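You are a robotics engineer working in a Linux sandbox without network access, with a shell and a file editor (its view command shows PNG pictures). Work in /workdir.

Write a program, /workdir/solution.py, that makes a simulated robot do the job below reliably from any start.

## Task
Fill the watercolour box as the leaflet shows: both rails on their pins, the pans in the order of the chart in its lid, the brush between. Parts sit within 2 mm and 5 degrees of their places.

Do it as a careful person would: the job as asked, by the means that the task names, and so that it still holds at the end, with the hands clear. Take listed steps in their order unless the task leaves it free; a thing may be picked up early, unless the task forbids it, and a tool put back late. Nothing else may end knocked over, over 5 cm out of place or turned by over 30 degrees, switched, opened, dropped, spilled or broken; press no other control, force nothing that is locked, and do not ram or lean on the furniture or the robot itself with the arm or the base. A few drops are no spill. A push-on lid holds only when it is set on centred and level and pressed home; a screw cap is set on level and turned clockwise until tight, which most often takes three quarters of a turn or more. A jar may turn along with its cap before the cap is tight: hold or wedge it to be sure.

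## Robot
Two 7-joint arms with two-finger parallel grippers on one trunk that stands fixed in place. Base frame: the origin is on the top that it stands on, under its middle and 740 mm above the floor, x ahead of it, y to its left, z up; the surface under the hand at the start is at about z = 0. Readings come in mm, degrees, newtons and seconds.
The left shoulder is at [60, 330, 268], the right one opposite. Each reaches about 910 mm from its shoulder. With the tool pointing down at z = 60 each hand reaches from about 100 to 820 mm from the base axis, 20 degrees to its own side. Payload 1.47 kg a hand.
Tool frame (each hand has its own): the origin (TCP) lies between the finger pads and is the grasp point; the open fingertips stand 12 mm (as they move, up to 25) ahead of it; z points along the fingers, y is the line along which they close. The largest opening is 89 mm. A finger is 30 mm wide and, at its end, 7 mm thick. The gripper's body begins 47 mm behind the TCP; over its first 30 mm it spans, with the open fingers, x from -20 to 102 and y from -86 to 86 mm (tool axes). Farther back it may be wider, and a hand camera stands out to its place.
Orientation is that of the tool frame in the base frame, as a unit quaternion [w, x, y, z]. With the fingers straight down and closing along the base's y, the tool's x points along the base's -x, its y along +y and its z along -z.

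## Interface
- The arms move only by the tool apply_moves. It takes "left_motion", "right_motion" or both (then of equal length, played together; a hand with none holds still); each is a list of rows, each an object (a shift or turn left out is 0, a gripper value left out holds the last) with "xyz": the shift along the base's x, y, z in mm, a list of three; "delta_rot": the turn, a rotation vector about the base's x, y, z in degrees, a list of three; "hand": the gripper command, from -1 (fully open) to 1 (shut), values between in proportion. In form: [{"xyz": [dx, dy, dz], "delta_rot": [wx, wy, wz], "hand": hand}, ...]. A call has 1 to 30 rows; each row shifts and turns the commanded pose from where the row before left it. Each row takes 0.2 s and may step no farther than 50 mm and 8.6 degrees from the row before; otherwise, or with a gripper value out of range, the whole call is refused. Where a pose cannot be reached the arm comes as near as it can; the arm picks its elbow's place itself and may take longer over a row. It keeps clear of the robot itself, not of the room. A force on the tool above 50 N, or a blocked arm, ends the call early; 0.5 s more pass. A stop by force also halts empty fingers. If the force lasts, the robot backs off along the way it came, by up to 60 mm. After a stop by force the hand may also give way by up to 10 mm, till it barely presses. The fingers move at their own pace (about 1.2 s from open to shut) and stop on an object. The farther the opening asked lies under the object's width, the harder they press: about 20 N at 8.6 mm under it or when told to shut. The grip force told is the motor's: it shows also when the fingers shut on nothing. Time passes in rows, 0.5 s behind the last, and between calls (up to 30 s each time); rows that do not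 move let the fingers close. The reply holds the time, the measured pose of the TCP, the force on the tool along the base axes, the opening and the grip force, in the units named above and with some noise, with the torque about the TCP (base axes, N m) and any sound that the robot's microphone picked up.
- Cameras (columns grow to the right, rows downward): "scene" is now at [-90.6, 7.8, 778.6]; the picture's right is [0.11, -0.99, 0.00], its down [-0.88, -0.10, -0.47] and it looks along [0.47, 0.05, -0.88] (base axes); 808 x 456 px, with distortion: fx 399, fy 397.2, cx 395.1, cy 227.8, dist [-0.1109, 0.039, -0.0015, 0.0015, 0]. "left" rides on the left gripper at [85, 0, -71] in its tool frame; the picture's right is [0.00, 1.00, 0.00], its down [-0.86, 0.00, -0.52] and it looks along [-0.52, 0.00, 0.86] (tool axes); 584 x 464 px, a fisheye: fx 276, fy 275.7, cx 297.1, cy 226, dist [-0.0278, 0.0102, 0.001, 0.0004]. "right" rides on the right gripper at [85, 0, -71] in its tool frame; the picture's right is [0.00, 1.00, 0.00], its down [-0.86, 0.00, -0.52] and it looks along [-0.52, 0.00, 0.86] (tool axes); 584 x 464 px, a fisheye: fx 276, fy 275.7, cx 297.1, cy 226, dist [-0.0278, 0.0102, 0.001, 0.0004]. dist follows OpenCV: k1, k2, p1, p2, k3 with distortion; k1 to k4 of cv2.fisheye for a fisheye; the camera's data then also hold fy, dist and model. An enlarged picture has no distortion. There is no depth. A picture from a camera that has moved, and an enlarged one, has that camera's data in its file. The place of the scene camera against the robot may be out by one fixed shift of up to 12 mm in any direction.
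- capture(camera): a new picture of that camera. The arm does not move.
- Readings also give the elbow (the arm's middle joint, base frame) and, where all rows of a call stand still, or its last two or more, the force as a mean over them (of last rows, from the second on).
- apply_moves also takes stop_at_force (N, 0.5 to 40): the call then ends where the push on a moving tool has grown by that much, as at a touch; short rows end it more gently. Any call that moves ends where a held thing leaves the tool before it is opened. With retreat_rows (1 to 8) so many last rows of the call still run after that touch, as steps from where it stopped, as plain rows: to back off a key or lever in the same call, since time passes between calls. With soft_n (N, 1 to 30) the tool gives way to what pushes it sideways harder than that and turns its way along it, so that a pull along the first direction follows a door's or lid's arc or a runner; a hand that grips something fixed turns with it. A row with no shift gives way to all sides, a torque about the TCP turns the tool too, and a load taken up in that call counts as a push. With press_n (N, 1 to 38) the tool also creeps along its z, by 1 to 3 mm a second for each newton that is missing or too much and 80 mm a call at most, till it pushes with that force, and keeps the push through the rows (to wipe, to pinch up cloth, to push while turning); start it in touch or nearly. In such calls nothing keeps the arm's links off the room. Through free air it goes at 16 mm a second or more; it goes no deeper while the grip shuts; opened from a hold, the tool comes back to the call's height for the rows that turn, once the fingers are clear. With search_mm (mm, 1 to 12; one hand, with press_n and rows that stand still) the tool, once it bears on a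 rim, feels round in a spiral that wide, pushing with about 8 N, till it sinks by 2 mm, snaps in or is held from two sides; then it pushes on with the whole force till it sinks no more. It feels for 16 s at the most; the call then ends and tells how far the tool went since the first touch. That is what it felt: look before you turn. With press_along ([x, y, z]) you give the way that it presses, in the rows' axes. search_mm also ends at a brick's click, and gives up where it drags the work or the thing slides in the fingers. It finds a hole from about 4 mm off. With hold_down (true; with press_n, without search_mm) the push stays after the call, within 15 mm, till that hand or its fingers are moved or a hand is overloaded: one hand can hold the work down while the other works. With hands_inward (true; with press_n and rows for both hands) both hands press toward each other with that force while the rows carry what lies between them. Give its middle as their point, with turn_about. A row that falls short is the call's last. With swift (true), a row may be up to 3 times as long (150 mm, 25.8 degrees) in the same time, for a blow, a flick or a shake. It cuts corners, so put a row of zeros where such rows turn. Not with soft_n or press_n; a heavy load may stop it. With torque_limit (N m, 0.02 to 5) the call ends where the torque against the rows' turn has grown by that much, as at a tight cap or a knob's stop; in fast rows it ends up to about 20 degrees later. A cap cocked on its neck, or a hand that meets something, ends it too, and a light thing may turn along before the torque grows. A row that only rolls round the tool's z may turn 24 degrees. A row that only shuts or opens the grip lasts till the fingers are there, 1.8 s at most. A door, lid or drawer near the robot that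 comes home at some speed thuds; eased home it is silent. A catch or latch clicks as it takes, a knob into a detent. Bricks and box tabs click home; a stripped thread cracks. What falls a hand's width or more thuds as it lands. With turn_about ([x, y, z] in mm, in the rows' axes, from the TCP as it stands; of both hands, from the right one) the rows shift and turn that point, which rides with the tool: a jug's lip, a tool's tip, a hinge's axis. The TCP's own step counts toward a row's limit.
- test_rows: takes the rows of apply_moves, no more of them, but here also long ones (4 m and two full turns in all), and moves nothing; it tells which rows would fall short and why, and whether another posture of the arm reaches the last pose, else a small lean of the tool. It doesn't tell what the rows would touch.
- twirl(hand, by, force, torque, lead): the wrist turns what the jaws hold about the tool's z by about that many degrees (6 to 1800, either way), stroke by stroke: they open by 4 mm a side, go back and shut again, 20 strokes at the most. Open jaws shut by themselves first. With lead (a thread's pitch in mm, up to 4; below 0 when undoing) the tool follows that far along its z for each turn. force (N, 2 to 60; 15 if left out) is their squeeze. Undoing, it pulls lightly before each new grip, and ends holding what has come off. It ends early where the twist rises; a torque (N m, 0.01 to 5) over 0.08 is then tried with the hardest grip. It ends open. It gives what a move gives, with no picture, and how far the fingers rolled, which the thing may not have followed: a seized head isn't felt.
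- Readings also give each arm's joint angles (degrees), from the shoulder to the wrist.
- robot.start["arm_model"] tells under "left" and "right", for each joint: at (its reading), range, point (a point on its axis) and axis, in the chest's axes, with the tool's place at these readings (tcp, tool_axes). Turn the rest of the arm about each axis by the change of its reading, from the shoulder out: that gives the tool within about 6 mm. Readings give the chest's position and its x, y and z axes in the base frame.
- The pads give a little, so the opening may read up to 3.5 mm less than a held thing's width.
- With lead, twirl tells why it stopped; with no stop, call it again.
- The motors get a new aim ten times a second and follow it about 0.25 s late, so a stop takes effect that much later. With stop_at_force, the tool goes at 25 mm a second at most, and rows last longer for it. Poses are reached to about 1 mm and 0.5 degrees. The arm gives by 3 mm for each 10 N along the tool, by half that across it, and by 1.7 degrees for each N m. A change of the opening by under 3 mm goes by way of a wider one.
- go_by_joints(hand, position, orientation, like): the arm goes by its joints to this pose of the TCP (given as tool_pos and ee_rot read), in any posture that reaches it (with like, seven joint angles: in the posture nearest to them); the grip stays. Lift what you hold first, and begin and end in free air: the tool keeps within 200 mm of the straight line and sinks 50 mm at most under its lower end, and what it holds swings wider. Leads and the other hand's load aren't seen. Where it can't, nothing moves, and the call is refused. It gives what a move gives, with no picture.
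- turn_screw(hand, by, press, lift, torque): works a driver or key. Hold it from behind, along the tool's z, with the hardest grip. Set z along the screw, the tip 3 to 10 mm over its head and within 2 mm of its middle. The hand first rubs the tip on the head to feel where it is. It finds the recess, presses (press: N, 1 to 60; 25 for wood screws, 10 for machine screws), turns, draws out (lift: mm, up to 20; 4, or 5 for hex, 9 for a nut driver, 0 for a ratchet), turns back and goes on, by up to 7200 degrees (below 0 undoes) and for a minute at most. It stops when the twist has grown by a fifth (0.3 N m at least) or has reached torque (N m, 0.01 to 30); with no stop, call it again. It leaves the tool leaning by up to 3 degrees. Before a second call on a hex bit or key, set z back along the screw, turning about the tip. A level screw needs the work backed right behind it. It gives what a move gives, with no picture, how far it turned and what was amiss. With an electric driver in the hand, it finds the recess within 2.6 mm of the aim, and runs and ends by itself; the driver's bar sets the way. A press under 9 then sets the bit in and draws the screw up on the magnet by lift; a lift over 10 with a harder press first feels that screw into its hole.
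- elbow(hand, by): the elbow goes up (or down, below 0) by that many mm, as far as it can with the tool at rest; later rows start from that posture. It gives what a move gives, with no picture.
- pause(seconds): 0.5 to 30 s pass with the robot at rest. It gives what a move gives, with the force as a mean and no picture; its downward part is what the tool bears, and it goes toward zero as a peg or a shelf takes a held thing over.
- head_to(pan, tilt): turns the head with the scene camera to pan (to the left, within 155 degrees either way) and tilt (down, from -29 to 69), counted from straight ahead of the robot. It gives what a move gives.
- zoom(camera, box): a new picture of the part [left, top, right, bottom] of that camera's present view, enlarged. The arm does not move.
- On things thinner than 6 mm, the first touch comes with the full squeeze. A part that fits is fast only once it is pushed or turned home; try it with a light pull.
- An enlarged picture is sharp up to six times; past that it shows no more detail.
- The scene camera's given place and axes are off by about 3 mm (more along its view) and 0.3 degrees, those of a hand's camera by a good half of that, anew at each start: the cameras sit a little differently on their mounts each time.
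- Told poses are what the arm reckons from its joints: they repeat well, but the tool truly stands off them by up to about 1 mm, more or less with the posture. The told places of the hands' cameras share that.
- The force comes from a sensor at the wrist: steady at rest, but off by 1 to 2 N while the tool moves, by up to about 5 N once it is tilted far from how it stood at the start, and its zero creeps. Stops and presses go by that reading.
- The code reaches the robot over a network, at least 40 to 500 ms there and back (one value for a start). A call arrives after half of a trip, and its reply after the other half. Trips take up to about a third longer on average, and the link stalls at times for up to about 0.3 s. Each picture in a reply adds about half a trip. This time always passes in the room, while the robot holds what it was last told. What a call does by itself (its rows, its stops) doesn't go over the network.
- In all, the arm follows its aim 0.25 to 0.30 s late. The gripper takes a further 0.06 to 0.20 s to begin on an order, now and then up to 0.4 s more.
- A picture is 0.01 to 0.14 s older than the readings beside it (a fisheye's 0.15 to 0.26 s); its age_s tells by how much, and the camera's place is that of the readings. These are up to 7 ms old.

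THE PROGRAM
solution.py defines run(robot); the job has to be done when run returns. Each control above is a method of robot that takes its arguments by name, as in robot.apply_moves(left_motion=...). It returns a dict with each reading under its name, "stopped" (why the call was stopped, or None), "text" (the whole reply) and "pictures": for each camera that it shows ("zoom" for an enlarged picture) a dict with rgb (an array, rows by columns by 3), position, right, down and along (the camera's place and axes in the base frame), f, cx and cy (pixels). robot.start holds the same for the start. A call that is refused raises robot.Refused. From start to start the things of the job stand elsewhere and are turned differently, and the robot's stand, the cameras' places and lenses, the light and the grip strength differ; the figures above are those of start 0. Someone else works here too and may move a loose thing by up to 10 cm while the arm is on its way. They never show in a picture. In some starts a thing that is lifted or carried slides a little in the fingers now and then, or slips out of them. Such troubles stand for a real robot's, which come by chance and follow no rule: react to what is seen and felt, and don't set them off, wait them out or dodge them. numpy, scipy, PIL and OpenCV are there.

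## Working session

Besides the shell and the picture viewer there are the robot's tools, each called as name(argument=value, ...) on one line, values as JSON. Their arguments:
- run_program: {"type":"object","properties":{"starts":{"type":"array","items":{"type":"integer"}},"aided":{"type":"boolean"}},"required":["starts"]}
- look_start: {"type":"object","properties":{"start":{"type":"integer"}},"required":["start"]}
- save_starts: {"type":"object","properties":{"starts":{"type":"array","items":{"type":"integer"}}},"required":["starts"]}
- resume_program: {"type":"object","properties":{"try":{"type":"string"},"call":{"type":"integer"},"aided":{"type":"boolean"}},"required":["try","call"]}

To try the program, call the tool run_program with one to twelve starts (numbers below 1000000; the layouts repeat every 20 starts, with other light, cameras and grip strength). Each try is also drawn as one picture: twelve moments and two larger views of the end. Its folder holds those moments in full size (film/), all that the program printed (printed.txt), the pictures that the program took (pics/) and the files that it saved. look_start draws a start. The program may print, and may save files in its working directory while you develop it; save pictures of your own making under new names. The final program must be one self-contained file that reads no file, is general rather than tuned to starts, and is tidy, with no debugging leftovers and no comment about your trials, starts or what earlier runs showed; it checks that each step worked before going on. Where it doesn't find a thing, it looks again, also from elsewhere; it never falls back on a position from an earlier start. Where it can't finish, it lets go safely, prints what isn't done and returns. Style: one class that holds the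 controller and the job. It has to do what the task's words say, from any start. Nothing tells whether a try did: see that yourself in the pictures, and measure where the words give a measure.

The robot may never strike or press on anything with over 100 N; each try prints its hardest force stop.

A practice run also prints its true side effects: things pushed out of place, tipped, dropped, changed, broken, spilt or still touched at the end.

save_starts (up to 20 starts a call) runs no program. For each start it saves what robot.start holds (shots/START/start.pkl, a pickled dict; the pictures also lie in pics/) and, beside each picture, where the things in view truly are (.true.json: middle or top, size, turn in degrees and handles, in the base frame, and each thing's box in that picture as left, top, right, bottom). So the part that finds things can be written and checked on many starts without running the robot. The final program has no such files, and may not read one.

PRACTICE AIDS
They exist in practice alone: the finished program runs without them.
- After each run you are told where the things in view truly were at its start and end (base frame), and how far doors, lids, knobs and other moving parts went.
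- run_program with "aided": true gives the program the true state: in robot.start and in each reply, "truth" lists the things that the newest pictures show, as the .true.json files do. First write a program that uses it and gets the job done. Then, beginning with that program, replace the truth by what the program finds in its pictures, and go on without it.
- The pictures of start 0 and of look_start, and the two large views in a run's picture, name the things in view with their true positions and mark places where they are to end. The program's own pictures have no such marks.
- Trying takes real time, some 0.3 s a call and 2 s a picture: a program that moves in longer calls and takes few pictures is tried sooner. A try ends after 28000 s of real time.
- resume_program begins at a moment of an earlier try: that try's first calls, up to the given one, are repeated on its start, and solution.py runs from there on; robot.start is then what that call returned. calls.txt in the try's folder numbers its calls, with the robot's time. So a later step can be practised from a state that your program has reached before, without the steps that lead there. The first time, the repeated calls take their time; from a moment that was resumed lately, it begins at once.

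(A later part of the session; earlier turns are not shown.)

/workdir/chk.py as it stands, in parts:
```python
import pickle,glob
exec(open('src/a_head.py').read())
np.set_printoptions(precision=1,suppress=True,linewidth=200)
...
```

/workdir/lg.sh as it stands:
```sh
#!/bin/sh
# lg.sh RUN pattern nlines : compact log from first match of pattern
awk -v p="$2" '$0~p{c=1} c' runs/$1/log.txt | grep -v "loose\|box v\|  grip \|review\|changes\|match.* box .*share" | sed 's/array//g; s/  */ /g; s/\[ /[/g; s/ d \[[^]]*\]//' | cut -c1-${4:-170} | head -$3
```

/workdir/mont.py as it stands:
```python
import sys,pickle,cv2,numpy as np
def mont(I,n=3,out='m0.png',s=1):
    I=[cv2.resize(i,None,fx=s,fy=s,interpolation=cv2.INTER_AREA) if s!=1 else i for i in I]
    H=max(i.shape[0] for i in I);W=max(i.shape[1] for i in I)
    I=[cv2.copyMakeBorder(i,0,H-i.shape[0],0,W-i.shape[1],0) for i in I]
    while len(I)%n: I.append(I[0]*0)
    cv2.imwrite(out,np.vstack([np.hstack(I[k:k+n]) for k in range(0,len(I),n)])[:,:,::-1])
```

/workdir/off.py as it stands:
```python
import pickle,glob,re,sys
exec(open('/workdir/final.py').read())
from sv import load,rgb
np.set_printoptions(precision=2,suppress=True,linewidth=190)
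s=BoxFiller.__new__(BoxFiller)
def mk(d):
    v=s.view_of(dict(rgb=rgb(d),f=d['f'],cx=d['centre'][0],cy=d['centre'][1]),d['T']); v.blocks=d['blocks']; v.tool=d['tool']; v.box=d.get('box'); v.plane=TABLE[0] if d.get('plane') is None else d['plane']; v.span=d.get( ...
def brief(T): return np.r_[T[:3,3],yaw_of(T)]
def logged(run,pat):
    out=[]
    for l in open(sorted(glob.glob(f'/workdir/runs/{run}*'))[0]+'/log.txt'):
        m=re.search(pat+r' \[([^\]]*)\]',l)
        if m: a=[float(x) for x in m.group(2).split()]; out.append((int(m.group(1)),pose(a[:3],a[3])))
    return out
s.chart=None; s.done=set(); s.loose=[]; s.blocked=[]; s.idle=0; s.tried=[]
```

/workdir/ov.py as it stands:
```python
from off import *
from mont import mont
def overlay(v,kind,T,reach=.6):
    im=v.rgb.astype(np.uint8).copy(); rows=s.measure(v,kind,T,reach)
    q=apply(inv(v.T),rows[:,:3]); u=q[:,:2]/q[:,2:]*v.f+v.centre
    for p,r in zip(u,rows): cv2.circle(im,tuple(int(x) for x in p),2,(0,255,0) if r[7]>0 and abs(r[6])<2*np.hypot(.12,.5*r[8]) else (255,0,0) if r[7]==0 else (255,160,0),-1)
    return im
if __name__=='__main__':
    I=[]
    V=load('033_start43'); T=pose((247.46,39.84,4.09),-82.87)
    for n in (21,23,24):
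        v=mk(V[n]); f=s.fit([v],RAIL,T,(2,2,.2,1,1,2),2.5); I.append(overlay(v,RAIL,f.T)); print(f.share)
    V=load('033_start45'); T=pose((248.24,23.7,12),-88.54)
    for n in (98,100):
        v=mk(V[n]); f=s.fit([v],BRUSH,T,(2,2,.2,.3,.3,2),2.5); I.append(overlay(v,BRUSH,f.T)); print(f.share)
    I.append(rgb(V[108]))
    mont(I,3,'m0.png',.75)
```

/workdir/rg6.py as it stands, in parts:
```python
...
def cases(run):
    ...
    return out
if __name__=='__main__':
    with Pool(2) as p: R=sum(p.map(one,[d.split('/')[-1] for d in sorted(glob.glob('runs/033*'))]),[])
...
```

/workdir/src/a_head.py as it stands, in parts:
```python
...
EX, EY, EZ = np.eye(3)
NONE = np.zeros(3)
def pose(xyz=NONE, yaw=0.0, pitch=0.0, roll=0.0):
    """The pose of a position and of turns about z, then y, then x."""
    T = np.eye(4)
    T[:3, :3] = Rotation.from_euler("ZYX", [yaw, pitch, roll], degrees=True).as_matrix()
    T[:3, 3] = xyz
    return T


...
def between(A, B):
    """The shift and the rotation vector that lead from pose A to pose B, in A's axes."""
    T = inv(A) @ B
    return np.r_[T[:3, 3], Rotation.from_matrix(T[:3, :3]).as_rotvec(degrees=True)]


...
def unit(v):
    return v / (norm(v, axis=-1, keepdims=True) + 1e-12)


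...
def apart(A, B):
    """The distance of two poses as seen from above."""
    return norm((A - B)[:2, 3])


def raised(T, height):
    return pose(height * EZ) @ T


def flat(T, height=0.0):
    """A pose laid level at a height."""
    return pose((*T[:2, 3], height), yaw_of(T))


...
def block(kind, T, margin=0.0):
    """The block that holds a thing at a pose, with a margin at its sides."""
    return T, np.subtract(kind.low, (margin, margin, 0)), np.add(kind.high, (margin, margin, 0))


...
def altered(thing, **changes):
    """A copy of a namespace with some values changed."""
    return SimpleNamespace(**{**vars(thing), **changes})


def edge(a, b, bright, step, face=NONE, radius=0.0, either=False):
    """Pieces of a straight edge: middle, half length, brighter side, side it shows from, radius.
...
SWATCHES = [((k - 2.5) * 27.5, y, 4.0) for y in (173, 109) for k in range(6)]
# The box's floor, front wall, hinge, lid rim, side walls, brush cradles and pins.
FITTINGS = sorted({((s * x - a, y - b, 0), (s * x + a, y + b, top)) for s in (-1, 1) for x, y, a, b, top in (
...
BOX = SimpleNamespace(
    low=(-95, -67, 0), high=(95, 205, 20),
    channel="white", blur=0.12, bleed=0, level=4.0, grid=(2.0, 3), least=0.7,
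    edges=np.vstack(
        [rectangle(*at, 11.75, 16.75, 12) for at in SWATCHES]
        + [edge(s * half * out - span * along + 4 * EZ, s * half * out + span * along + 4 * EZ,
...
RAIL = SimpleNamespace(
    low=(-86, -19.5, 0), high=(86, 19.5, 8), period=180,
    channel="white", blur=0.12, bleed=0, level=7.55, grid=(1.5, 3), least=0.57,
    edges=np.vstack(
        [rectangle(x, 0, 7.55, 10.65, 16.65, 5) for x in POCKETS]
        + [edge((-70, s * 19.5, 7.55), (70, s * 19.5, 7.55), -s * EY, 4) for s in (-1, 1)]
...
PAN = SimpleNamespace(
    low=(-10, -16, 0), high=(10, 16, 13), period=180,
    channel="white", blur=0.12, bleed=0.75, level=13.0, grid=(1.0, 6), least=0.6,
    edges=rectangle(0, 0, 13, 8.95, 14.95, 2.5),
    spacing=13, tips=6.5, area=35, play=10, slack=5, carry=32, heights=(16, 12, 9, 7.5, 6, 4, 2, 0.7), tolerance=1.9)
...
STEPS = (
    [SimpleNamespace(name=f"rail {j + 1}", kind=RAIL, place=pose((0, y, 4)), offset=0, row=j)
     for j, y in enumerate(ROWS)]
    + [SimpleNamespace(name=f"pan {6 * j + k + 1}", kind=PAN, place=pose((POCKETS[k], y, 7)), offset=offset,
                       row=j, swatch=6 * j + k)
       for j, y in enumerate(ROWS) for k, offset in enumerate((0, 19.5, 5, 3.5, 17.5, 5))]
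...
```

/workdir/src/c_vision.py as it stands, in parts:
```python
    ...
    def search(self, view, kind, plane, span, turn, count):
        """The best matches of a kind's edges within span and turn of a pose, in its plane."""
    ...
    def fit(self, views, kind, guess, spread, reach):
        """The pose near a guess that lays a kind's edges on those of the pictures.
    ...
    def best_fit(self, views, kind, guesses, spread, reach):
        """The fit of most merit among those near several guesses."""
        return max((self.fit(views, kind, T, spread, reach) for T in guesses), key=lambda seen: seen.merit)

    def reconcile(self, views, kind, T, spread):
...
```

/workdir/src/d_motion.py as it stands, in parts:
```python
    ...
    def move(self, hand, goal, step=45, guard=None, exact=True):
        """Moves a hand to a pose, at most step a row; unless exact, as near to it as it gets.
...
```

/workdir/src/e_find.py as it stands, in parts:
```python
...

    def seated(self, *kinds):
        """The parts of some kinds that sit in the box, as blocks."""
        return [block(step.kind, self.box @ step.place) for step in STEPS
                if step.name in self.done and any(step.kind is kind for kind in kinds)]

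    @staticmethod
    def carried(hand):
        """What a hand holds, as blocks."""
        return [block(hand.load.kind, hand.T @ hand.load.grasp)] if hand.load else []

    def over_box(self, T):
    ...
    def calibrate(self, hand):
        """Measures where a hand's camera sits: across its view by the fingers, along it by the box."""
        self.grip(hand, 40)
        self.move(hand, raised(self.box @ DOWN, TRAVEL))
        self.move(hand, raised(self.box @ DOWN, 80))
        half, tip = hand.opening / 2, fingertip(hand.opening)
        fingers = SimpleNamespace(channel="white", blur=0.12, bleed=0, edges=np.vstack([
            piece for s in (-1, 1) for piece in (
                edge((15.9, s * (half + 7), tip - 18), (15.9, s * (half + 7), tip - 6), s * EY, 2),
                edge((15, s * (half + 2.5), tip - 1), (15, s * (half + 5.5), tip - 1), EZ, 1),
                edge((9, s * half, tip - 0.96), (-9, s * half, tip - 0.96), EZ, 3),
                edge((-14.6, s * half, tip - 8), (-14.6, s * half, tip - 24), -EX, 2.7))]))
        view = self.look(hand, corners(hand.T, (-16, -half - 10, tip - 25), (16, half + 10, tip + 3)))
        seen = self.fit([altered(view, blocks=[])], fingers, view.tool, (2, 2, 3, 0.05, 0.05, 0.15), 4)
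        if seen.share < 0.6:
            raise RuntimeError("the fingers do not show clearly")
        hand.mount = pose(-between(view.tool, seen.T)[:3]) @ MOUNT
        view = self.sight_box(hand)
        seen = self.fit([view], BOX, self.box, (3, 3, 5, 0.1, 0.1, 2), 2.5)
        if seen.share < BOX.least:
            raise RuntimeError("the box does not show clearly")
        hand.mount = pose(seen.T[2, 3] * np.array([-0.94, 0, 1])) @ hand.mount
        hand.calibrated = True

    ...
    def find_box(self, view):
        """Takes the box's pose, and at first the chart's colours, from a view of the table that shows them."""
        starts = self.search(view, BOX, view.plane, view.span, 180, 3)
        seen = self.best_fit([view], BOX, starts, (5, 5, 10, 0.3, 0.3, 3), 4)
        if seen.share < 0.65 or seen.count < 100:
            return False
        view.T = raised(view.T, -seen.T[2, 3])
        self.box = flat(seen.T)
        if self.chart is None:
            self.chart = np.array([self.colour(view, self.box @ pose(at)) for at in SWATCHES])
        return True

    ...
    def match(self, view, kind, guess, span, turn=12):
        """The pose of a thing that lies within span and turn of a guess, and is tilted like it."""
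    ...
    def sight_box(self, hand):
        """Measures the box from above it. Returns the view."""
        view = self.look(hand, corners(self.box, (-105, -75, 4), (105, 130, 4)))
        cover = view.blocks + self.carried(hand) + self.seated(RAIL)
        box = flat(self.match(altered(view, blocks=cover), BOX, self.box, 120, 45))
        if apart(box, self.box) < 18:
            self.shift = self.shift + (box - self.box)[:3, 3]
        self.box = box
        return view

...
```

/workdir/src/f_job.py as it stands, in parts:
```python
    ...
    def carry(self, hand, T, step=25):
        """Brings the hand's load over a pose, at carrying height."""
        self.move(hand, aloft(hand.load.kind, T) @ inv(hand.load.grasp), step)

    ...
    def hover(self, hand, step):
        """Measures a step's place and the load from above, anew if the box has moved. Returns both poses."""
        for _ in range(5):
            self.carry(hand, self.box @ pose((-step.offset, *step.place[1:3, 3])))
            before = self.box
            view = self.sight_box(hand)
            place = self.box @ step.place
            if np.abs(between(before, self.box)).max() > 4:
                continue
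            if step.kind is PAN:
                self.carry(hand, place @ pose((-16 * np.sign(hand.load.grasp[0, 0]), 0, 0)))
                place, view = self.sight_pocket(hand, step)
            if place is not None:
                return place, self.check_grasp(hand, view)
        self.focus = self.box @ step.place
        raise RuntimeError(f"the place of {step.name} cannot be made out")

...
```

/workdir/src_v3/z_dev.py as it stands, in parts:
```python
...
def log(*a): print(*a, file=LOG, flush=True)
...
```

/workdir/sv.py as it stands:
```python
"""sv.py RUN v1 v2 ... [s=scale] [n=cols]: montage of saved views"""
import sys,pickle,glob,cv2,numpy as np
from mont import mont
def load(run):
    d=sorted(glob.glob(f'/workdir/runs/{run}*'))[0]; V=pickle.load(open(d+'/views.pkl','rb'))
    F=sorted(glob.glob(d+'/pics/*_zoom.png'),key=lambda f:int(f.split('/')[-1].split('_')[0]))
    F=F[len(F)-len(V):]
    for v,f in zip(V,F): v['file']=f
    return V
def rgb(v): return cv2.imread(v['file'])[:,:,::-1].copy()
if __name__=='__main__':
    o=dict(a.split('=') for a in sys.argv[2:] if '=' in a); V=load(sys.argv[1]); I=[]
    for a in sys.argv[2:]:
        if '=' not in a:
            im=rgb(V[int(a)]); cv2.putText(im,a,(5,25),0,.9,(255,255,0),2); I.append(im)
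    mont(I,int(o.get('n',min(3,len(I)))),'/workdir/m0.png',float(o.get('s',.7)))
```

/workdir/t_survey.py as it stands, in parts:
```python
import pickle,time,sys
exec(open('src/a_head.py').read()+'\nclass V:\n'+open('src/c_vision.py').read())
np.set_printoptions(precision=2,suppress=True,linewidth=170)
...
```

View /workdir/runs/035_start78/film.png

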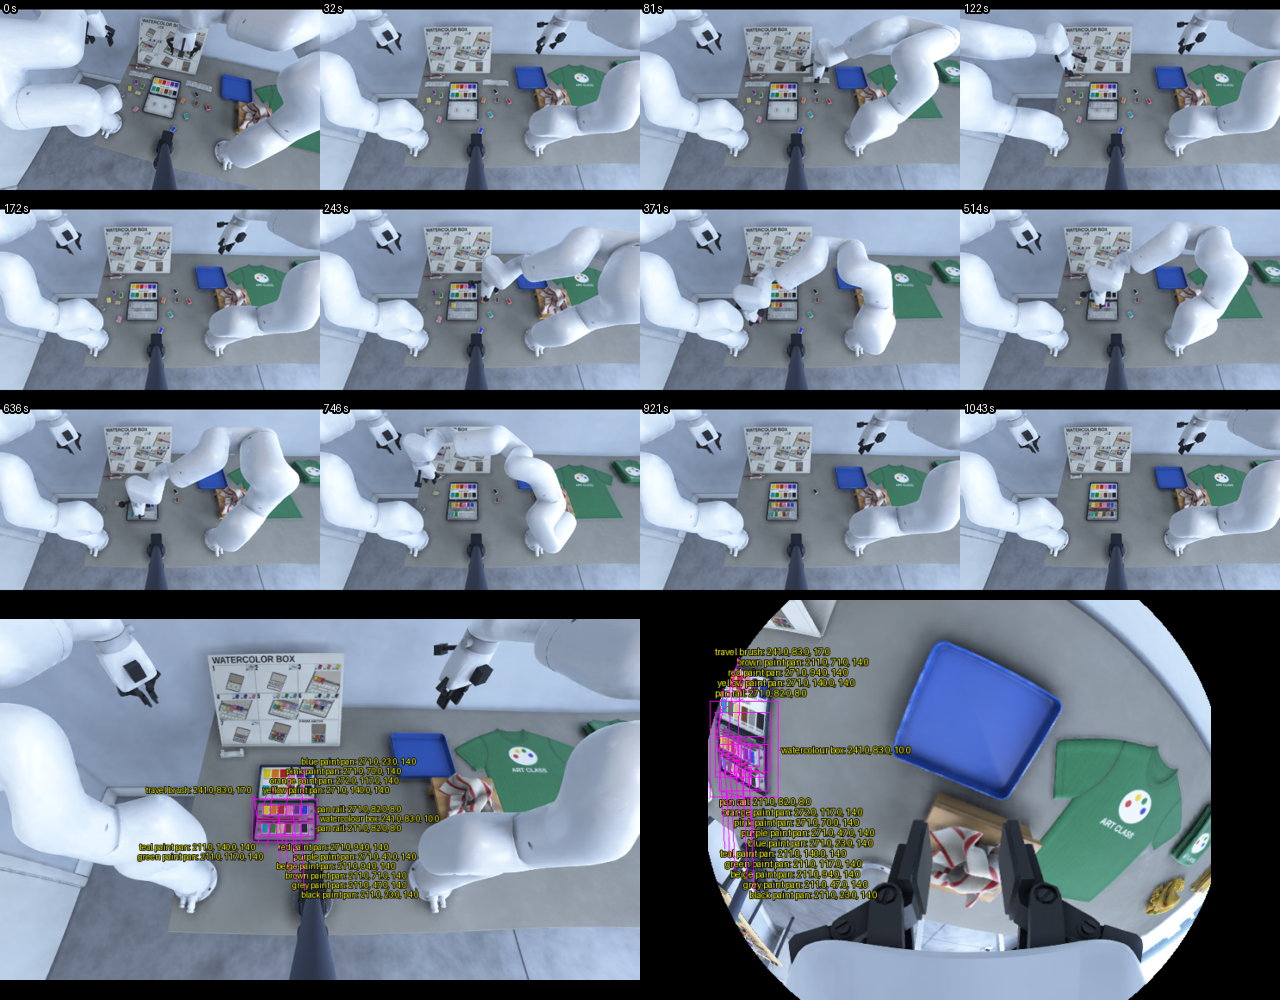

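```bash
cd /workdir; ./lg.sh 035_start64 "plan rail 2" 42 190; cat > fin.py <<'E'
from off import *
from multiprocessing import Pool
def one(run):
    V=load(run); L=open(f'runs/{run}/log.txt').read().split('\n'); done=0; out=[]
    for i,l in enumerate(L):
        m=re.match(r'== done (\d+)',l)
        if m: done=int(m.group(1))
        m=re.search(r'match v(\d+) box \[([^\]]*)\]',l)
        if m: a=[float(x) for x in m.group(2).split()]; box=flat(pose(a[:3],a[3]))
        if 'sits True' in l:
            a=[float(x) for x in re.search(r'\] \w+ \[([^\]]*)\]',L[i-1]).group(1).split()]
            out.append((done,*between(box@STEPS[done].place,pose(a[:3],a[3]))[[0,1,5]]))
    O=np.array(out); r=np.hypot(O[:,1],O[:,2]); p=(O[:,0]>1)&(O[:,0]<14)
    return f'{run} rails {O[O[:,0]<2,1:3].ravel()} pans mean {O[p,1:3].mean(0)} max {r[p].max():.2f} brush {O[O[:,0]==14,1:].ravel()}'
for d in sorted(glob.glob('runs/03[35]*')): print(one(d.split('/')[-1]))
E
python3 fin.py
```

```text
 plan rail 2 left final cost 41 w 39+13 3s u0 [434.05 263.08 0. -90.09] tilt 0.0 grip [380. -10. 28. -80. -0. 0.] goal [214. 29. 4. -68.] 0.0 [338. -63. 32. -5. -0. -0.]
 match v12 rail [436.13 264.4 -0.59 -89.84] share 0.91 n 182
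 match v13 rail [436.3 264.54 -0.42 -89.83] share 0.90 n 180
 descend c73 left 0.22 [-0.26 0.1 -0.22 -0.16 -0.16 0.25] F [0.2 0. 0.1 0.1 0.1 0.1]
 fit v[15] rail [209.73 27.43 32.62 -67.47] share 0.79 n 138 c 25
 STOPPED 84 stopped in row 3 (left hand): the force on the tool changed by as much as was asked; the c
 descend c84 left 10.38 [0.98 -0.3 -10.38 0.25 -0.03 0.37] F [0.2 0.1 -1. ]
 fit v[16] rail [209.44 26.78 31.8 -67.17] share 0.80 n 141 c 29
 descend c92 left 10.48 [0.22 0.07 -10.48 0.06 0.1 -0.07] F [0.1 0.2 3.4]
 fit v[17] rail [210.03 26.81 32.16 -67.17] share 0.84 n 147 c 24
 STOPPED 100 stopped in row 2 (left hand): the force on the tool changed by as much as was asked; the c
 descend c100 left 10.38 [-0.06 0.18 -10.38 -0.03 0.16 0.04] F [0.1 0.1 -1. ]
 fit v[18] rail [210.13 27. 31.77 -67.18] share 0.82 n 146 c 25
 descend c108 left 10.28 [0.5 0.24 -10.28 0.06 0.1 -0.09] F [0. 0.1 4. ]
 fit v[19] rail [209.52 26.98 32.11 -67.18] share 0.82 n 144 c 25
 STOPPED 116 stopped in row 2 (left hand): the force on the tool changed by as much as was asked; the c
 descend c116 left 10.38 [0.21 -0.11 -10.38 -0.03 0.16 0.02] F [0. 0.2 -1. ]
 STOPPED 117 stopped in row 4 (left hand): the held thing left the tool; the commanded pose is now the 
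 TROUBLE 118 the part is not in the fingers
== done 1 last trouble call 118 t 218
 examine [211.41 27.18 31.88 -67.51] views [21, 22, 23] -> (([210.4 , 27.46, 13.01, -67.92]), 28.5) [(0.98, 549), (0.98, 549), (0.98, 546)]
 plan rail 2 left RELOCATE cost 293 w 49+12 8s u0 [210.4 27.46 13.01 -67.92] tilt 28.5 grip [353. -85. 37. 107. 29. 0.] goal [150. 0. 0. -68.] 0.0 [342. -75. 27. 97. 0. 0.]
 match v25 rail [211.97 27.12 12.66 -67.67] share 0.99 n 199
 match v26 rail [212.14 27.48 12.21 -67.59] share 0.97 n 159
 descend c150 left 0.31 [0.28 -0.11 -0.31 -0.14 0.11 0.07] F [0.1 0.2 0.2 0.2 0.1 0.2]
 descend c162 left 0.02 [0. 0.11 -0.02 -0. 0. -0.11] F [0.1 0.2 0.1 0.2 0.2 0.2 0.2 0.1]
== done 1 last moved call 164 t 316
 plan rail 2 right final cost 124 w 39+13 3s u0 [141.45 0.52 0. -67.95] tilt 0.0 grip [340. 76. 28. 36. -0. -0.] goal [206. 29. 4. -68.] 0.0 [388. 68. 32. 44. -0. -0.]
 match v28 rail [149.19 0.94 0.07 -68.16] share 0.92 n 183
 match v29 rail [149.07 0.93 -0.08 -68.16] share 0.94 n 189
 descend c182 left 0.78 [0.08 -0.27 -0.78 -0.13 -0.19 0.08] F [0.1 0.2 0.3 0.2 0.2 3.3]
 TROUBLE 184 the part is not in the fingers
== done 1 last trouble call 184 t 349
 examine [144.56 2.62 0. -68.14] views [31, 32, 33] -> (([152.64, 2.08, -0.22, -68.13]), 0.1) [(0.96, 548), (0.96, 548), (0.96, 548)]
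 plan rail 2 right RELOCATE cost 214 w 49+12 9s u0 [152.64 2.08 -0.22 -68.13] tilt 0.1 grip [345. 74. 27. -53. -0. 0.] goal [430. -120. 0. -68.] 0.0 [425. 30. 27. -8. -0. 0.]
 match v34 rail [152.5 2.93 -0.38 -68.28] share 0.97 n 194
 match v35 rail FAILED [152.5 2.93 -0.38 -68.28] [(0.11, 19), (0.14, 23), (0.11, 18), (0.09, 14), (0.09, 14), (0.06, 10), (0.15, 24), (0.15, 25), (0.15, 24), (0.16, 27), (0.15, 24), (0.15, 2
 TROUBLE 206 a thing is no longer where it was seen
== done 1 last trouble call 206 t 433
 unreach (row 27: the arm would meet the robot's body; short by 23.0 mm and 0.0
 unreach (row 21: the arm would meet the robot's body; short by 20.0 mm and 0.0
 unreach (row 20: the arm would meet the robot's body; short by 23.0 mm and 0.0
033_start41 rails [ 0.36 -0.35 -0.44  0.05] pans mean [0.05 0.31] max 1.43 brush [0.01 0.34 0.28]
033_start42 rails [-0.32 -0.31 -0.24  0.15] pans mean [-0.19  0.42] max 1.20 brush [ 0.28 -0.24  0.02]
033_start43 rails [-0.05 -0.32] pans mean [0.42 0.45] max 1.74 brush [0.48 0.14 0.12]
033_start45 rails [-0.   -0.58 -0.44  0.3 ] pans mean [-0.37  0.2 ] max 1.22 brush []
033_start46 rails [-0.11 -0.33 -0.09  0.12] pans mean [-0.05  0.3 ] max 1.21 brush [-0.1   0.27 -0.19]
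033_start47 rails [ 0.62 -0.23 -0.14  0.47] pans mean [0.23 0.41] max 1.56 brush [-0.05 -0.12 -0.06]
033_start50 rails [ 0.61 -0.36  0.21  0.31] pans mean [0.6  0.15] max 1.41 brush [-0.18 -0.59 -0.4 ]
033_start51 rails [-0.25 -0.28 -0.26  0.29] pans mean [-0.07  0.1 ] max 0.52 brush [-0.51 -0.23 -0.01]
033_start53 rails [ 0.54 -0.41 -0.04  0.19] pans mean [0.52 0.27] max 1.22 brush [ 0.33 -0.11  0.07]
033_start54 rails [-0.61 -0.21 -0.13  0.23] pans mean [-0.22  0.45] max 1.88 brush [ 0.1   0.23 -0.04]
035_start60 rails [ 0.11 -0.58 -0.09  0.21] pans mean [0.28 0.38] max 1.54 brush [ 0.67  0.21 -0.04]
035_start64 rails [-0.07 -0.35 -0.36  0.14] pans mean [ 0.41 -0.31] max 1.44 brush [-0.37 -0.33 -0.27]
035_start68 rails [ 0.28 -0.24  0.05  0.15] pans mean [0.16 0.36] max 1.68 brush [-0.25  0.33  0.1 ]
035_start69 rails [-0.22 -0.66  0.33  0.27] pans mean [ 0.52 -0.1 ] max 1.50 brush [-0.25 -0.27  0.06]
035_start72 rails [ 0.05 -0.45  0.39  0.26] pans mean [0.42 0.32] max 1.30 brush [-0.05  0.35 -0.08]
035_start75 rails [ 0.23 -0.22 -0.22  0.18] pans mean [0.16 0.12] max 1.01 brush [ 0.28 -0.36 -0.04]
035_start76 rails [-0.04 -0.3   0.62  0.27] pans mean [0.3  0.44] max 1.50 brush [-0.03  0.25  0.04]
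035_start77 rails [-0.03 -0.15 -0.12  0.36] pans mean [0.1  0.06] max 1.24 brush [ 0.09 -0.06 -0.26]
035_start78 rails [ 0.24 -0.6  -0.07  0.24] pans mean [0.54 0.  ] max 1.20 brush [-0.19  0.11  0.01]
035_start79 rails [-0.37 -0.59  0.35  0.16] pans mean [ 0.3  -0.19] max 1.35 brush [ 0.03  0.39 -0.1 ]
```

```bash
cd /workdir; grep -n "box" runs/035_start64/log.txt | head -22 | sed 's/  */ /g; s/\[ /[/g' | cut -c1-150; cat > o2.py <<'E'
from off import *
from ov import overlay
from mont import mont
V=load('035_start64'); I=[]
for n,T in logged('035_start64',r'match v(\d+) box'):
    if n in (5,9,10,14,15): I.append(overlay(mk(V[n]),BOX,T))
mont(I,2,'m0.png',1.1)
E
python3 o2.py
```

```text
2: box v0 True [242.48 38.16 8.09 -67.71] share 0.86 n 147 shift [0. 0.]
5: match v2 box [243.99 39.62 0.54 -67.59] d [-0.78 1.95 0.54 0.04 -0.26 0.12] share 0.98 n 119
6: fit v[2] box [244. 39.6 0.6 -67.57] d [0.02 -0. 0.6 0.03 -0.18 0.02] share 0.98 n 118 c 132
8: box v3 True [244.01 39.62 8.07 -67.71] share 0.86 n 147 shift [1.5 1.46]
11: match v5 box [242.35 39.98 -0.39 -67.85] d [-0.96 -1.4 -0.39 0.02 0.03 -0.13] share 0.99 n 129
12: fit v[5] box [242.35 39.99 -0.39 -67.85] d [-0. 0. -0.39 0.02 0.02 -0. ] share 0.99 n 129 c 145
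14: box v6 True [242.35 39.99 8.07 -67.71] share 0.85 n 146 shift [-0.16 1.82]
24: match v9 box [242.22 40.64 0.08 -67.85] d [-0.65 0.13 0.08 -0.02 0.03 -0.14] share 1.00 n 106
28: match v10 box [242.17 40.51 0.08 -67.88] d [0.1 -0.09 0.08 -0.05 -0.03 -0.03] share 0.97 n 117
32: box v11 True [242.15 40.51 8.07 -67.72] share 0.85 n 145 shift [-0.34 2.34]
42: match v14 box [238.11 38.28 -0.97 -67.47] d [0.52 -4.59 -0.97 0.05 0.05 0.25] share 0.90 n 56
43: match v15 box [238.72 38.45 -1.04 -67.46] d [0.08 0.63 -1.04 0.06 0.04 0.01] share 0.90 n 55
47: match v16 box [238.56 38.17 -0.81 -67.48] d [0.19 -0.25 -0.81 0.06 0.05 -0.03] share 0.89 n 55
50: match v17 box [238.61 38.37 -0.99 -67.47] d [-0.16 0.12 -0.99 0.05 0.05 0.01] share 0.89 n 55
54: match v18 box [238.47 38.38 -0.95 -67.5 ] d [-0.06 -0.12 -0.95 0.05 0.02 -0.03] share 0.92 n 56
57: match v19 box [238.49 38.63 -0.77 -67.49] d [-0.23 0.11 -0.77 0.06 0.03 0.01] share 0.90 n 56
65: box v20 True [246.35 38.72 -3.67 -67.36] share 0.77 n 131 shift [-4. 0.47]
70: match v24 box [242.36 40.52 -0.09 -67.85] d [-3.2 -3. -0.09 0.02 -0.01 -0.49] share 0.97 n 123
81: box v27 True [234.51 40.42 8.04 -67.72] share 0.86 n 147 shift [-8. 2.27]
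94: box v30 True [232.62 40.02 7.98 -67.96] share 0.85 n 146 shift [-8. 2.27]
106: box v36 True [232.63 40.02 7.95 -67.96] share 0.86 n 147 shift [-8. 2.27]
145: box v42 True [232.65 39.94 7.95 -67.96] share 0.85 n 146 shift [-8. 2.27]
```

View /workdir/m0.png

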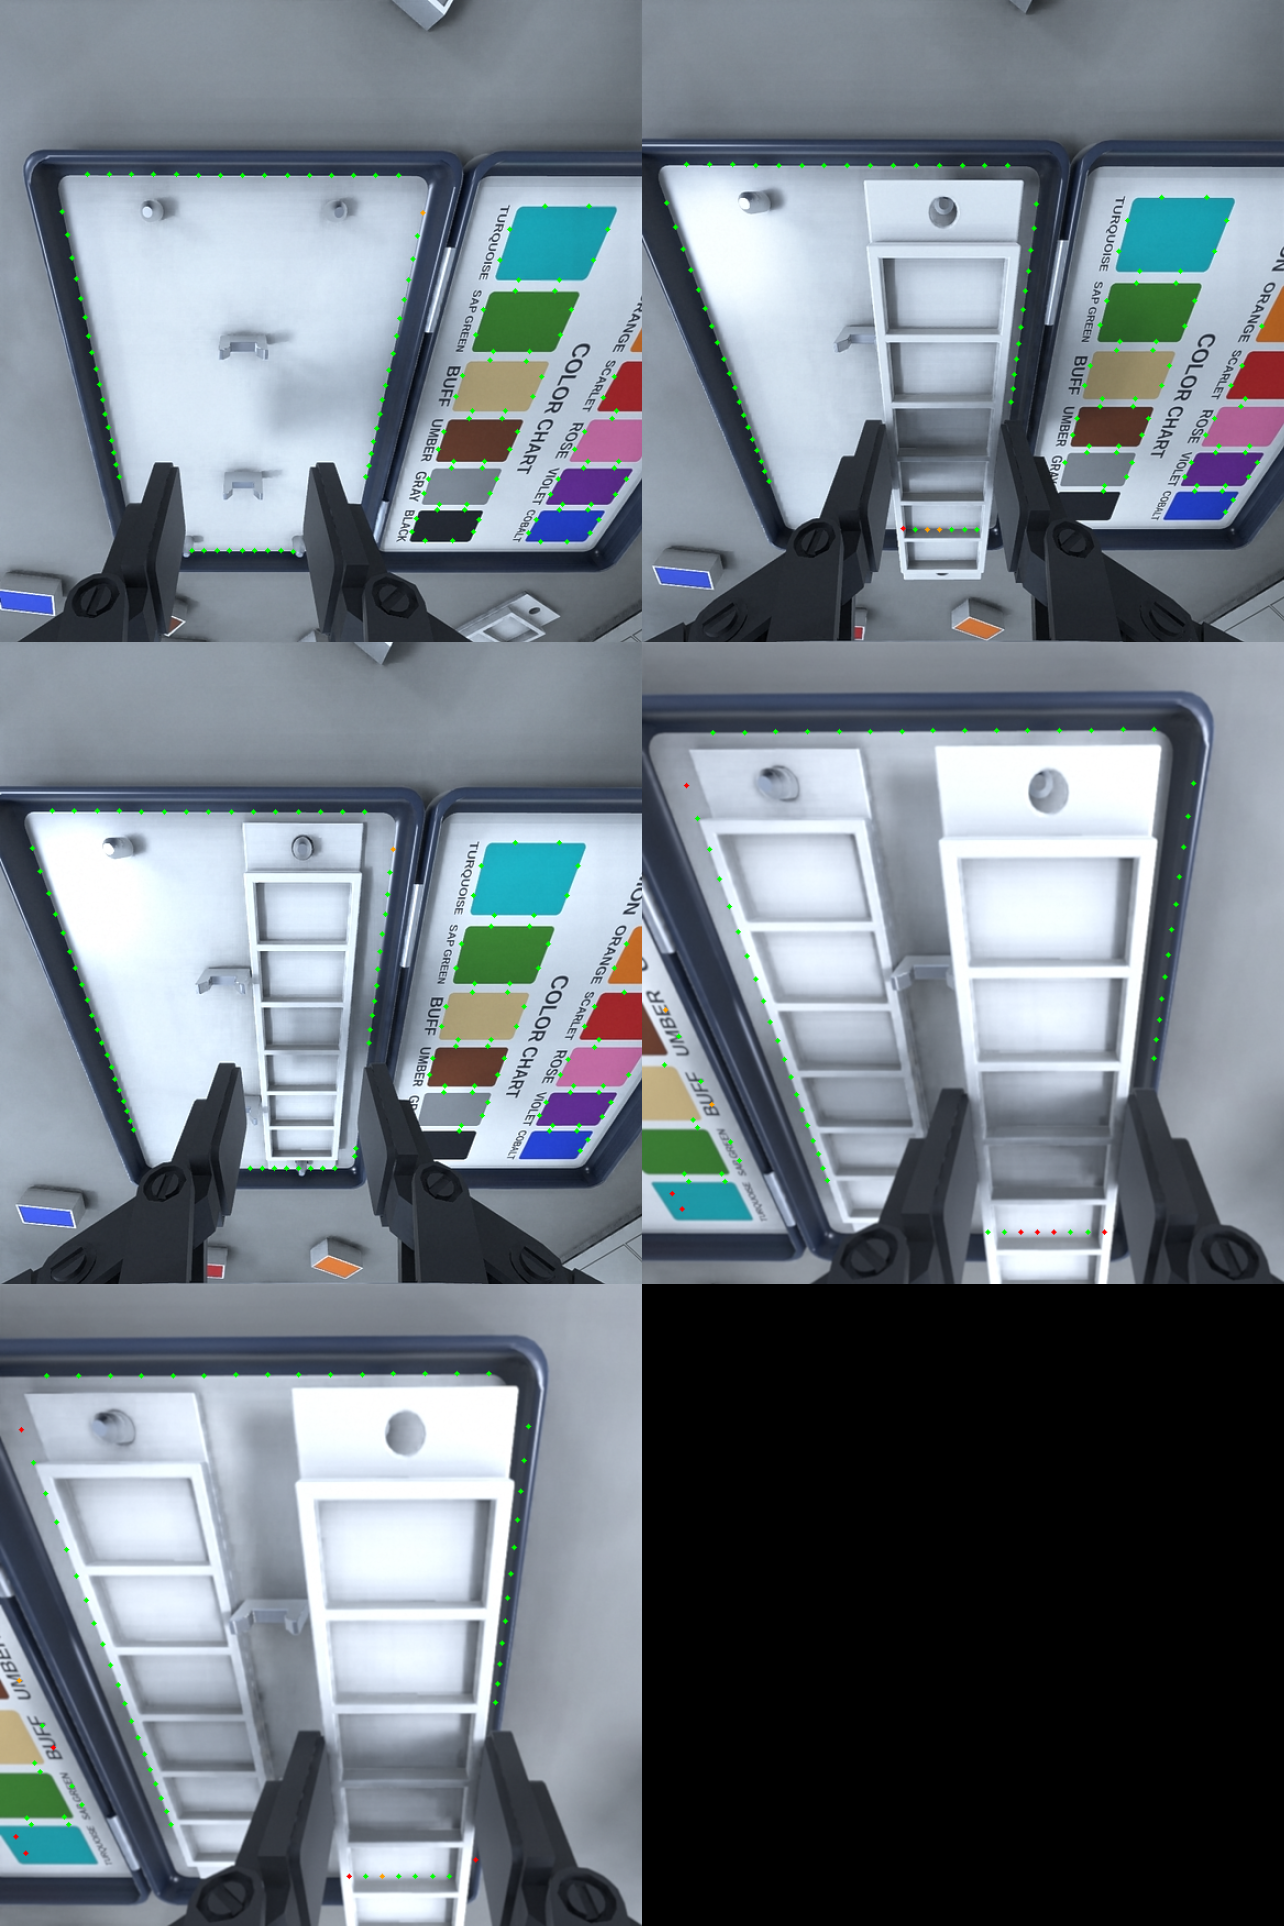

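```bash
cd /workdir; cat > rg7.py <<'E'
from rg6 import *
RIM=np.vstack([edge(sg*half*out-span*along+18.5*EZ,sg*half*out+span*along+18.5*EZ,sg*out,7,face=unit(-5*sg*out+EZ),radius=1.5)
   for sg,out,along,half,span in ((1,EX,EY,93.5,49),(-1,EX,EY,93.5,49),(-1,EY,EX,65.5,77))])
BOX2=altered(BOX,edges=np.vstack([BOX.edges,RIM]))
def grow(bs,m): return [(T,np.subtract(l,(m,m,0)),np.add(h,(m,m,0))) for T,l,h in bs]
def one(run):
    out=[]; rng=np.random.default_rng(0)
    for n,v,T,own,done in cases(run):
        if run=='035_start64' and 14<=n<=19: T=pose((242.6,40.2,0),-67.7)
        elif done not in (0,1,9,11,12,14) or (done>1 and rng.random()<.5): continue
        s.box=T; s.done={st.name for st in STEPS[:done]}; row=[]
        for kind,m in ((BOX,0),(BOX,2),(BOX2,0),(BOX2,2)):
            w=altered(v,blocks=own[:7]+grow(own[7:]+s.seated(RAIL,PAN),m))
            F=[s.fit([w],kind,T@pose(d),(3,3,1,.2,.2,3),2.5) for d in [NONE]+[k*e for k in (-5,-2.5,2.5,5) for e in (EX,EY)]+[27.5*EX,-27.5*EX]]
            near=max([f for f in F if apart(f.T,T)<1.3]+[F[0]],key=lambda f:f.merit)
            row.append((max([f.merit for f in F if apart(f.T,near.T)>1.3]+[0])/near.merit,near.share,near.count,*between(T,near.T)[[0,1,2]]))
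        out.append((run,n,done,np.array(row)))
    return out
if __name__=='__main__':
    with Pool(2) as p: R=sum(p.map(one,[d.split('/')[-1] for d in sorted(glob.glob('runs/03[35]*'))],1),[])
    A=np.array([r[3] for r in R]); print(len(R)); pickle.dump(R,open('rg7.pkl','wb'))
    for k in range(A.shape[1]): print(k,'rival',np.percentile(A[:,k,0],(50,90,97,100)),'share',np.percentile(A[:,k,1],(0,3,50)),'count',A[:,k,2].min(),'d mean',A[:,k,3:].mean(0),'sd',A[:,k,3:].std(0))
    for r in sorted(R,key=lambda r:-r[3][:,0].max())[:10]: print(r[:3],r[3][:,0],r[3][:,1],r[3][:,2])
E
time python3 rg7.py
```

```text
179
0 rival [0.68 0.77 1.03 1.22] share [0.75 0.93 1.  ] count 39.0 d mean [ 0.    0.03 -0.13] sd [0.03 0.19 0.42]
1 rival [0.68 0.78 0.92 1.08] share [0.75 0.93 1.  ] count 32.0 d mean [ 0.    0.02 -0.11] sd [0.03 0.2  0.43]
2 rival [0.67 0.86 1.21 1.72] share [0.57 0.66 0.9 ] count 39.0 d mean [ 0.05  0.16 -0.34] sd [0.17 0.37 0.64]
3 rival [0.67 0.86 1.08 1.48] share [0.68 0.75 0.91] count 36.0 d mean [ 0.05  0.16 -0.32] sd [0.24 0.38 0.61]
('035_start64', 14, 1) [1.08 1.08 1.72 1.  ] [0.81 0.81 0.57 0.77] [56. 56. 57. 72.]
('035_start64', 17, 1) [1.2  1.01 1.3  1.48] [1.   1.   0.63 0.68] [40. 33. 40. 38.]
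('035_start64', 19, 1) [1.22 0.98 1.44 1.17] [1.   1.   0.63 0.76] [40. 33. 40. 37.]
('035_start64', 18, 1) [1.19 1.04 1.22 1.44] [1.   1.   0.64 0.73] [39. 32. 39. 36.]
('035_start64', 16, 1) [1.12 0.95 1.34 1.07] [1.   1.   0.64 0.79] [41. 34. 41. 45.]
('035_start64', 15, 1) [1.19 0.93 1.33 1.28] [1.   1.   0.65 0.76] [41. 35. 41. 39.]
('033_start42', 2, 0) [0.52 0.52 1.18 1.18] [1.   1.   0.77 0.77] [123. 123. 127. 127.]
('033_start50', 14, 1) [0.8  0.74 0.89 1.08] [1.   1.   0.76 0.85] [62. 54. 68. 56.]
('035_start72', 21, 1) [0.76 0.76 1.01 1.01] [1.   1.   0.77 0.77] [72. 72. 80. 80.]
('035_start64', 93, 9) [0.8  0.8  0.99 0.92] [1.   1.   0.69 0.73] [61. 61. 64. 63.]
real	1m48.466s
user	3m29.804s
sys	0m0.671s
```

```bash
cd /workdir; cat > rg8.py <<'E'
from rg6 import *
def grow(bs,m): return [(T,np.subtract(l,(m,m,0)),np.add(h,(m,m,0))) for T,l,h in bs]
def one(run):
    out=[]; rng=np.random.default_rng(0)
    for n,v,T,own,done in cases(run):
        if run=='035_start64' and 14<=n<=19: T=pose((242.6,40.2,0),-67.7)
        s.box=T; s.done={st.name for st in STEPS[:done]}; row=[]
        for m in (0,2):
            w=altered(v,blocks=own[:7]+grow(own[7:]+s.seated(RAIL,PAN),m))
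            F=[s.fit([w],BOX,T@pose(d),(3,3,1,.2,.2,3),2.5) for d in [NONE]+[k*e for k in (-5,-2.5,-1,1,2.5,5) for e in (EX,EY)]+[27.5*EX,-27.5*EX,55*EX,64*EY,-64*EY]]
            row.append([(apart(f.T,T),f.count,f.share) for f in F])
        out.append((run,n,done,np.array(row)))
    return out
if __name__=='__main__':
    with Pool(2) as p: R=sum(p.map(one,[d.split('/')[-1] for d in sorted(glob.glob('runs/03[35]*'))],1),[])
    A=np.array([r[3] for r in R]); D=np.array([r[2] for r in R]); print(len(R))
    for m in (0,1):
        for k in (1,2,3,4,6):
            M=A[:,m,:,1]*A[:,m,:,2]**k; near=A[:,m,:,0]<1.5; r=(M*~near).max(1)/((M*near).max(1)+1e-9); front=(D==1)|((D>7)&(D<14))
            print(m,k,'front',np.sort(r[front])[-8:],'back',np.sort(r[~front])[-4:])
E
time python3 rg8.py
```

```text
424
0 1 front [0.89 0.92 1.12 1.15 1.19 1.19 1.2  1.22] back [0.75 0.76 0.76 0.89]
0 2 front [0.87 0.89 0.99 1.06 1.07 1.08 1.08 1.24] back [0.69 0.7  0.7  0.82]
0 3 front [0.85 0.85 0.87 0.94 0.96 0.96 0.99 1.47] back [0.66 0.68 0.68 0.76]
0 4 front [0.77 0.82 0.83 0.83 0.85 0.86 0.9  1.74] back [0.64 0.66 0.67 0.7 ]
0 6 front [0.67 0.68 0.68 0.7  0.75 0.75 0.79 2.45] back [0.59 0.6  0.62 0.64]
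1 1 front [0.89 0.92 0.93 0.95 0.98 1.01 1.04 1.15] back [0.75 0.75 0.75 0.75]
1 2 front [0.83 0.87 0.87 0.89 0.9  0.93 0.96 1.24] back [0.71 0.71 0.72 0.74]
1 3 front [0.78 0.8  0.83 0.85 0.85 0.86 0.88 1.47] back [0.68 0.68 0.69 0.73]
1 4 front [0.74 0.76 0.78 0.79 0.82 0.82 0.83 1.74] back [0.66 0.67 0.67 0.72]
1 6 front [0.68 0.68 0.7  0.72 0.75 0.78 0.79 2.45] back [0.62 0.64 0.65 0.7 ]
real	2m57.283s
user	5m38.322s
sys	0m0.470s
```

```bash
cd /workdir; python3 - <<'E'
p='src/e_find.py'; t=open(p).read()
def rep(a,b):
    global t
    assert a in t,a; t=t.replace(a,b)
rep('''    def seated(self, *kinds):
        """The parts of some kinds that sit in the box, as blocks."""
        return [block(step.kind, self.box @ step.place) for step in STEPS
''','''    def seated(self, *kinds, margin=0.0):
        """The parts of some kinds that sit in the box, as blocks."""
        return [block(step.kind, self.box @ step.place, margin) for step in STEPS
''')
rep('''    def carried(hand):
        """What a hand holds, as blocks."""
        return [block(hand.load.kind, hand.T @ hand.load.grasp)] if hand.load else []
''','''    def carried(hand, margin=0.0):
        """What a hand holds, as blocks."""
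        return [block(hand.load.kind, hand.T @ hand.load.grasp, margin)] if hand.load else []
''')
rep("cover = view.blocks + self.carried(hand) + self.seated(RAIL)","cover = view.blocks + self.carried(hand, 2) + self.seated(RAIL, PAN, margin=2)")
rep('''        starts = self.search(view, BOX, view.plane, view.span, 180, 3)
''','''        starts = [pose(nearer * unit((view.T - T)[:3, 3])) @ T
                  for T in self.search(view, BOX, view.plane, view.span, 180, 3) for nearer in (0, -9, 9)]
''')
open(p,'w').write(t)
p='src/c_vision.py'; t=open(p).read()
rep('''        """The fit of most merit among those near several guesses."""
        return max((self.fit(views, kind, T, spread, reach) for T in guesses), key=lambda seen: seen.merit)
''','''        """The best of the fits near several guesses. Edges that are missing count much against a fit."""
        return max((self.fit(views, kind, T, spread, reach) for T in guesses),
                   key=lambda seen: seen.count * seen.share ** 3)
''')
open(p,'w').write(t)
p='src/f_job.py'; t=open(p).read()
rep("self.carry(hand, self.box @ pose((-step.offset, *step.place[1:3, 3])))","self.carry(hand, self.box @ pose(-step.offset * EX) @ VANTAGE)")
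rep('''        else:
            view = self.sight_box(hand)
            place = self.box @ step.place
''','''        else:
            self.move(hand, pose((self.box @ VANTAGE - place)[:3, 3] * (1, 1, 0)) @ hand.aim)
            view = self.sight_box(hand)
            place = self.box @ step.place
''')
open(p,'w').write(t)
p='src/a_head.py'; t=open(p).read()
rep('''# The box's floor, front''','''# Over this spot of the box, a hand's camera sees both its walls and the chart.
VANTAGE = pose(15 * EY)
# The box's floor, front''')
open(p,'w').write(t)
E
./mk.sh; cat > rg9.py <<'E'
from off import *
from multiprocessing import Pool
def one(run):
    V=load(run); Z=[]
    for n,T in logged(run,r'box v(\d+) True'):
        v=mk(V[n]); v.T=raised(v.T,T[2,3]); z=v.T[2,3]
        if V[n].get('box') is None: continue
        s.find_box(v); Z.append((T[2,3],z-v.T[2,3],apart(T,s.box)))
    Z=np.array(Z); return f'{run} old z {Z[:,0].min():.1f}..{Z[:,0].max():.1f} new {Z[:,1].min():.1f}..{Z[:,1].max():.1f} moved {Z[:,2].max():.1f}'
with Pool(2) as p:
    for l in p.imap(one,[d.split('/')[-1] for d in sorted(glob.glob('runs/035*')+glob.glob('runs/034_start2*'))]): print(l,flush=True)
E
time python3 rg9.py
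cat > fin2.py <<'E'
from off import *
def one(run):
    V=load(run); n,T=logged(run,r'match v(\d+) box')[-1]; v=mk(V[n]); own=v.blocks[:7]; s.box=flat(T); s.done={st.name for st in STEPS}
    box=s.fit([altered(v,blocks=own+s.seated(RAIL,PAN,margin=2))],BOX,s.box,(3,3,1,.2,.2,3),2).T; O=[]
    for st in STEPS[2:14]:
        P=box@st.place; f=s.best_fit([altered(v,blocks=own)],PAN,[P@pose((x,0,0)) for x in (-1,0,1)],(2,2,.05,.1,.1,2),2)
        O.append(between(P,f.T)[[0,1,5]] if f.share>.9 and f.count>20 else [np.nan]*3)
    O=np.array(O); return f'{run} n {np.isfinite(O[:,0]).sum()} rows {np.nanmean(O[:6,:2],0)} {np.nanmean(O[6:,:2],0)} max {np.nanmax(np.hypot(O[:,0],O[:,1])):.2f} yaw {np.nanmax(np.abs(O[:,2])):.1f}'
for d in sorted(glob.glob('runs/03[35]*')): print(one(d.split('/')[-1]))
E
python3 fin2.py
```

```text
1181 ../final.py
034_start20 old z 2.2..3.1 new 2.2..3.1 moved 0.1
034_start22 old z 4.4..5.0 new 4.2..5.0 moved 0.3
034_start23 old z 9.0..9.4 new 9.0..10.1 moved 2.3
034_start26 old z 10.4..11.6 new 10.2..12.8 moved 2.7
035_start60 old z 4.2..6.5 new 4.2..6.6 moved 2.8
035_start64 old z -3.7..8.1 new 7.5..8.1 moved 7.8
035_start68 old z 2.9..4.0 new 2.9..3.7 moved 0.3
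035_start69 old z 14.8..15.2 new 14.8..15.5 moved 1.5
035_start72 old z 4.9..5.5 new 4.9..5.4 moved 0.4
035_start75 old z 9.7..11.1 new 10.6..11.3 moved 1.9
035_start76 old z 11.9..12.2 new 11.8..12.2 moved 0.1
035_start77 old z 10.3..10.8 new 10.2..10.8 moved 0.2
035_start78 old z 4.3..5.8 new 4.9..5.8 moved 1.8
035_start79 old z 9.9..10.6 new 9.9..10.4 moved 0.6
033_start41 n 5 rows [ 0.55 -0.04] [-0.28  0.7 ] max 0.85 yaw 0.3
033_start42 n 4 rows [-0.17  0.47] [-0.18 -0.05] max 0.65 yaw 0.1
033_start43 n 5 rows [ 0.48 -0.03] [0.35 0.98] max 1.09 yaw 0.4
033_start45 n 7 rows [-0.52 -0.31] [-0.6   0.35] max 0.93 yaw 0.6
033_start46 n 3 rows [nan nan] [0.13 0.46] max 0.83 yaw 0.4
033_start47 n 6 rows [ 0.01 -0.58] [-0.44  0.84] max 1.10 yaw 0.2
033_start50 n 6 rows [ 0.47 -0.14] [0.74 0.29] max 0.82 yaw 0.1
033_start51 n 6 rows [-0.12  0.01] [-0.07 -0.09] max 0.36 yaw 0.3
033_start53 n 3 rows [nan nan] [ 0.51 -0.17] max 0.81 yaw 0.3
033_start54 n 6 rows [ 0.16 -0.05] [-0.3   1.15] max 1.50 yaw 0.3
035_start60 n 6 rows [ 0.47 -0.15] [0.38 0.13] max 0.60 yaw 0.5
035_start64 n 3 rows [nan nan] [0.3  0.34] max 0.77 yaw 0.2
035_start68 n 3 rows [nan nan] [0.54 0.05] max 0.65 yaw 0.2
035_start69 n 6 rows [ 0.46 -0.5 ] [ 0.74 -0.03] max 0.89 yaw 0.3
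035_start72 n 6 rows [0.21 0.22] [ 0.68 -0.23] max 0.90 yaw 1.0
035_start75 n 7 rows [ 0.2  -0.19] [-0.08  0.03] max 0.46 yaw 0.4
035_start76 n 5 rows [-0.43 -0.12] [0.71 0.72] max 1.09 yaw 0.9
035_start77 n 5 rows [ 0.18 -0.24] [-0.47  0.41] max 0.95 yaw 0.3
035_start78 n 6 rows [ 0.84 -0.34] [0.69 0.33] max 1.03 yaw 0.4
035_start79 n 3 rows [nan nan] [0.83 0.02] max 0.92 yaw 0.5
real	4m58.331s
user	9m44.600s
sys	0m1.480s
/workdir/fin2.py:8: RuntimeWarning: Mean of empty slice
  O=np.array(O); return f'{run} n {np.isfinite(O[:,0]).sum()} rows {np.nanmean(O[:6,:2],0)} {np.nanmean(O[6:,:2],0)} max {np.nanmax(np.hypot(O[:,0],O[:,1])):.2f} yaw {np.nanmax(np.abs(O[:,2])):.1f}'
```

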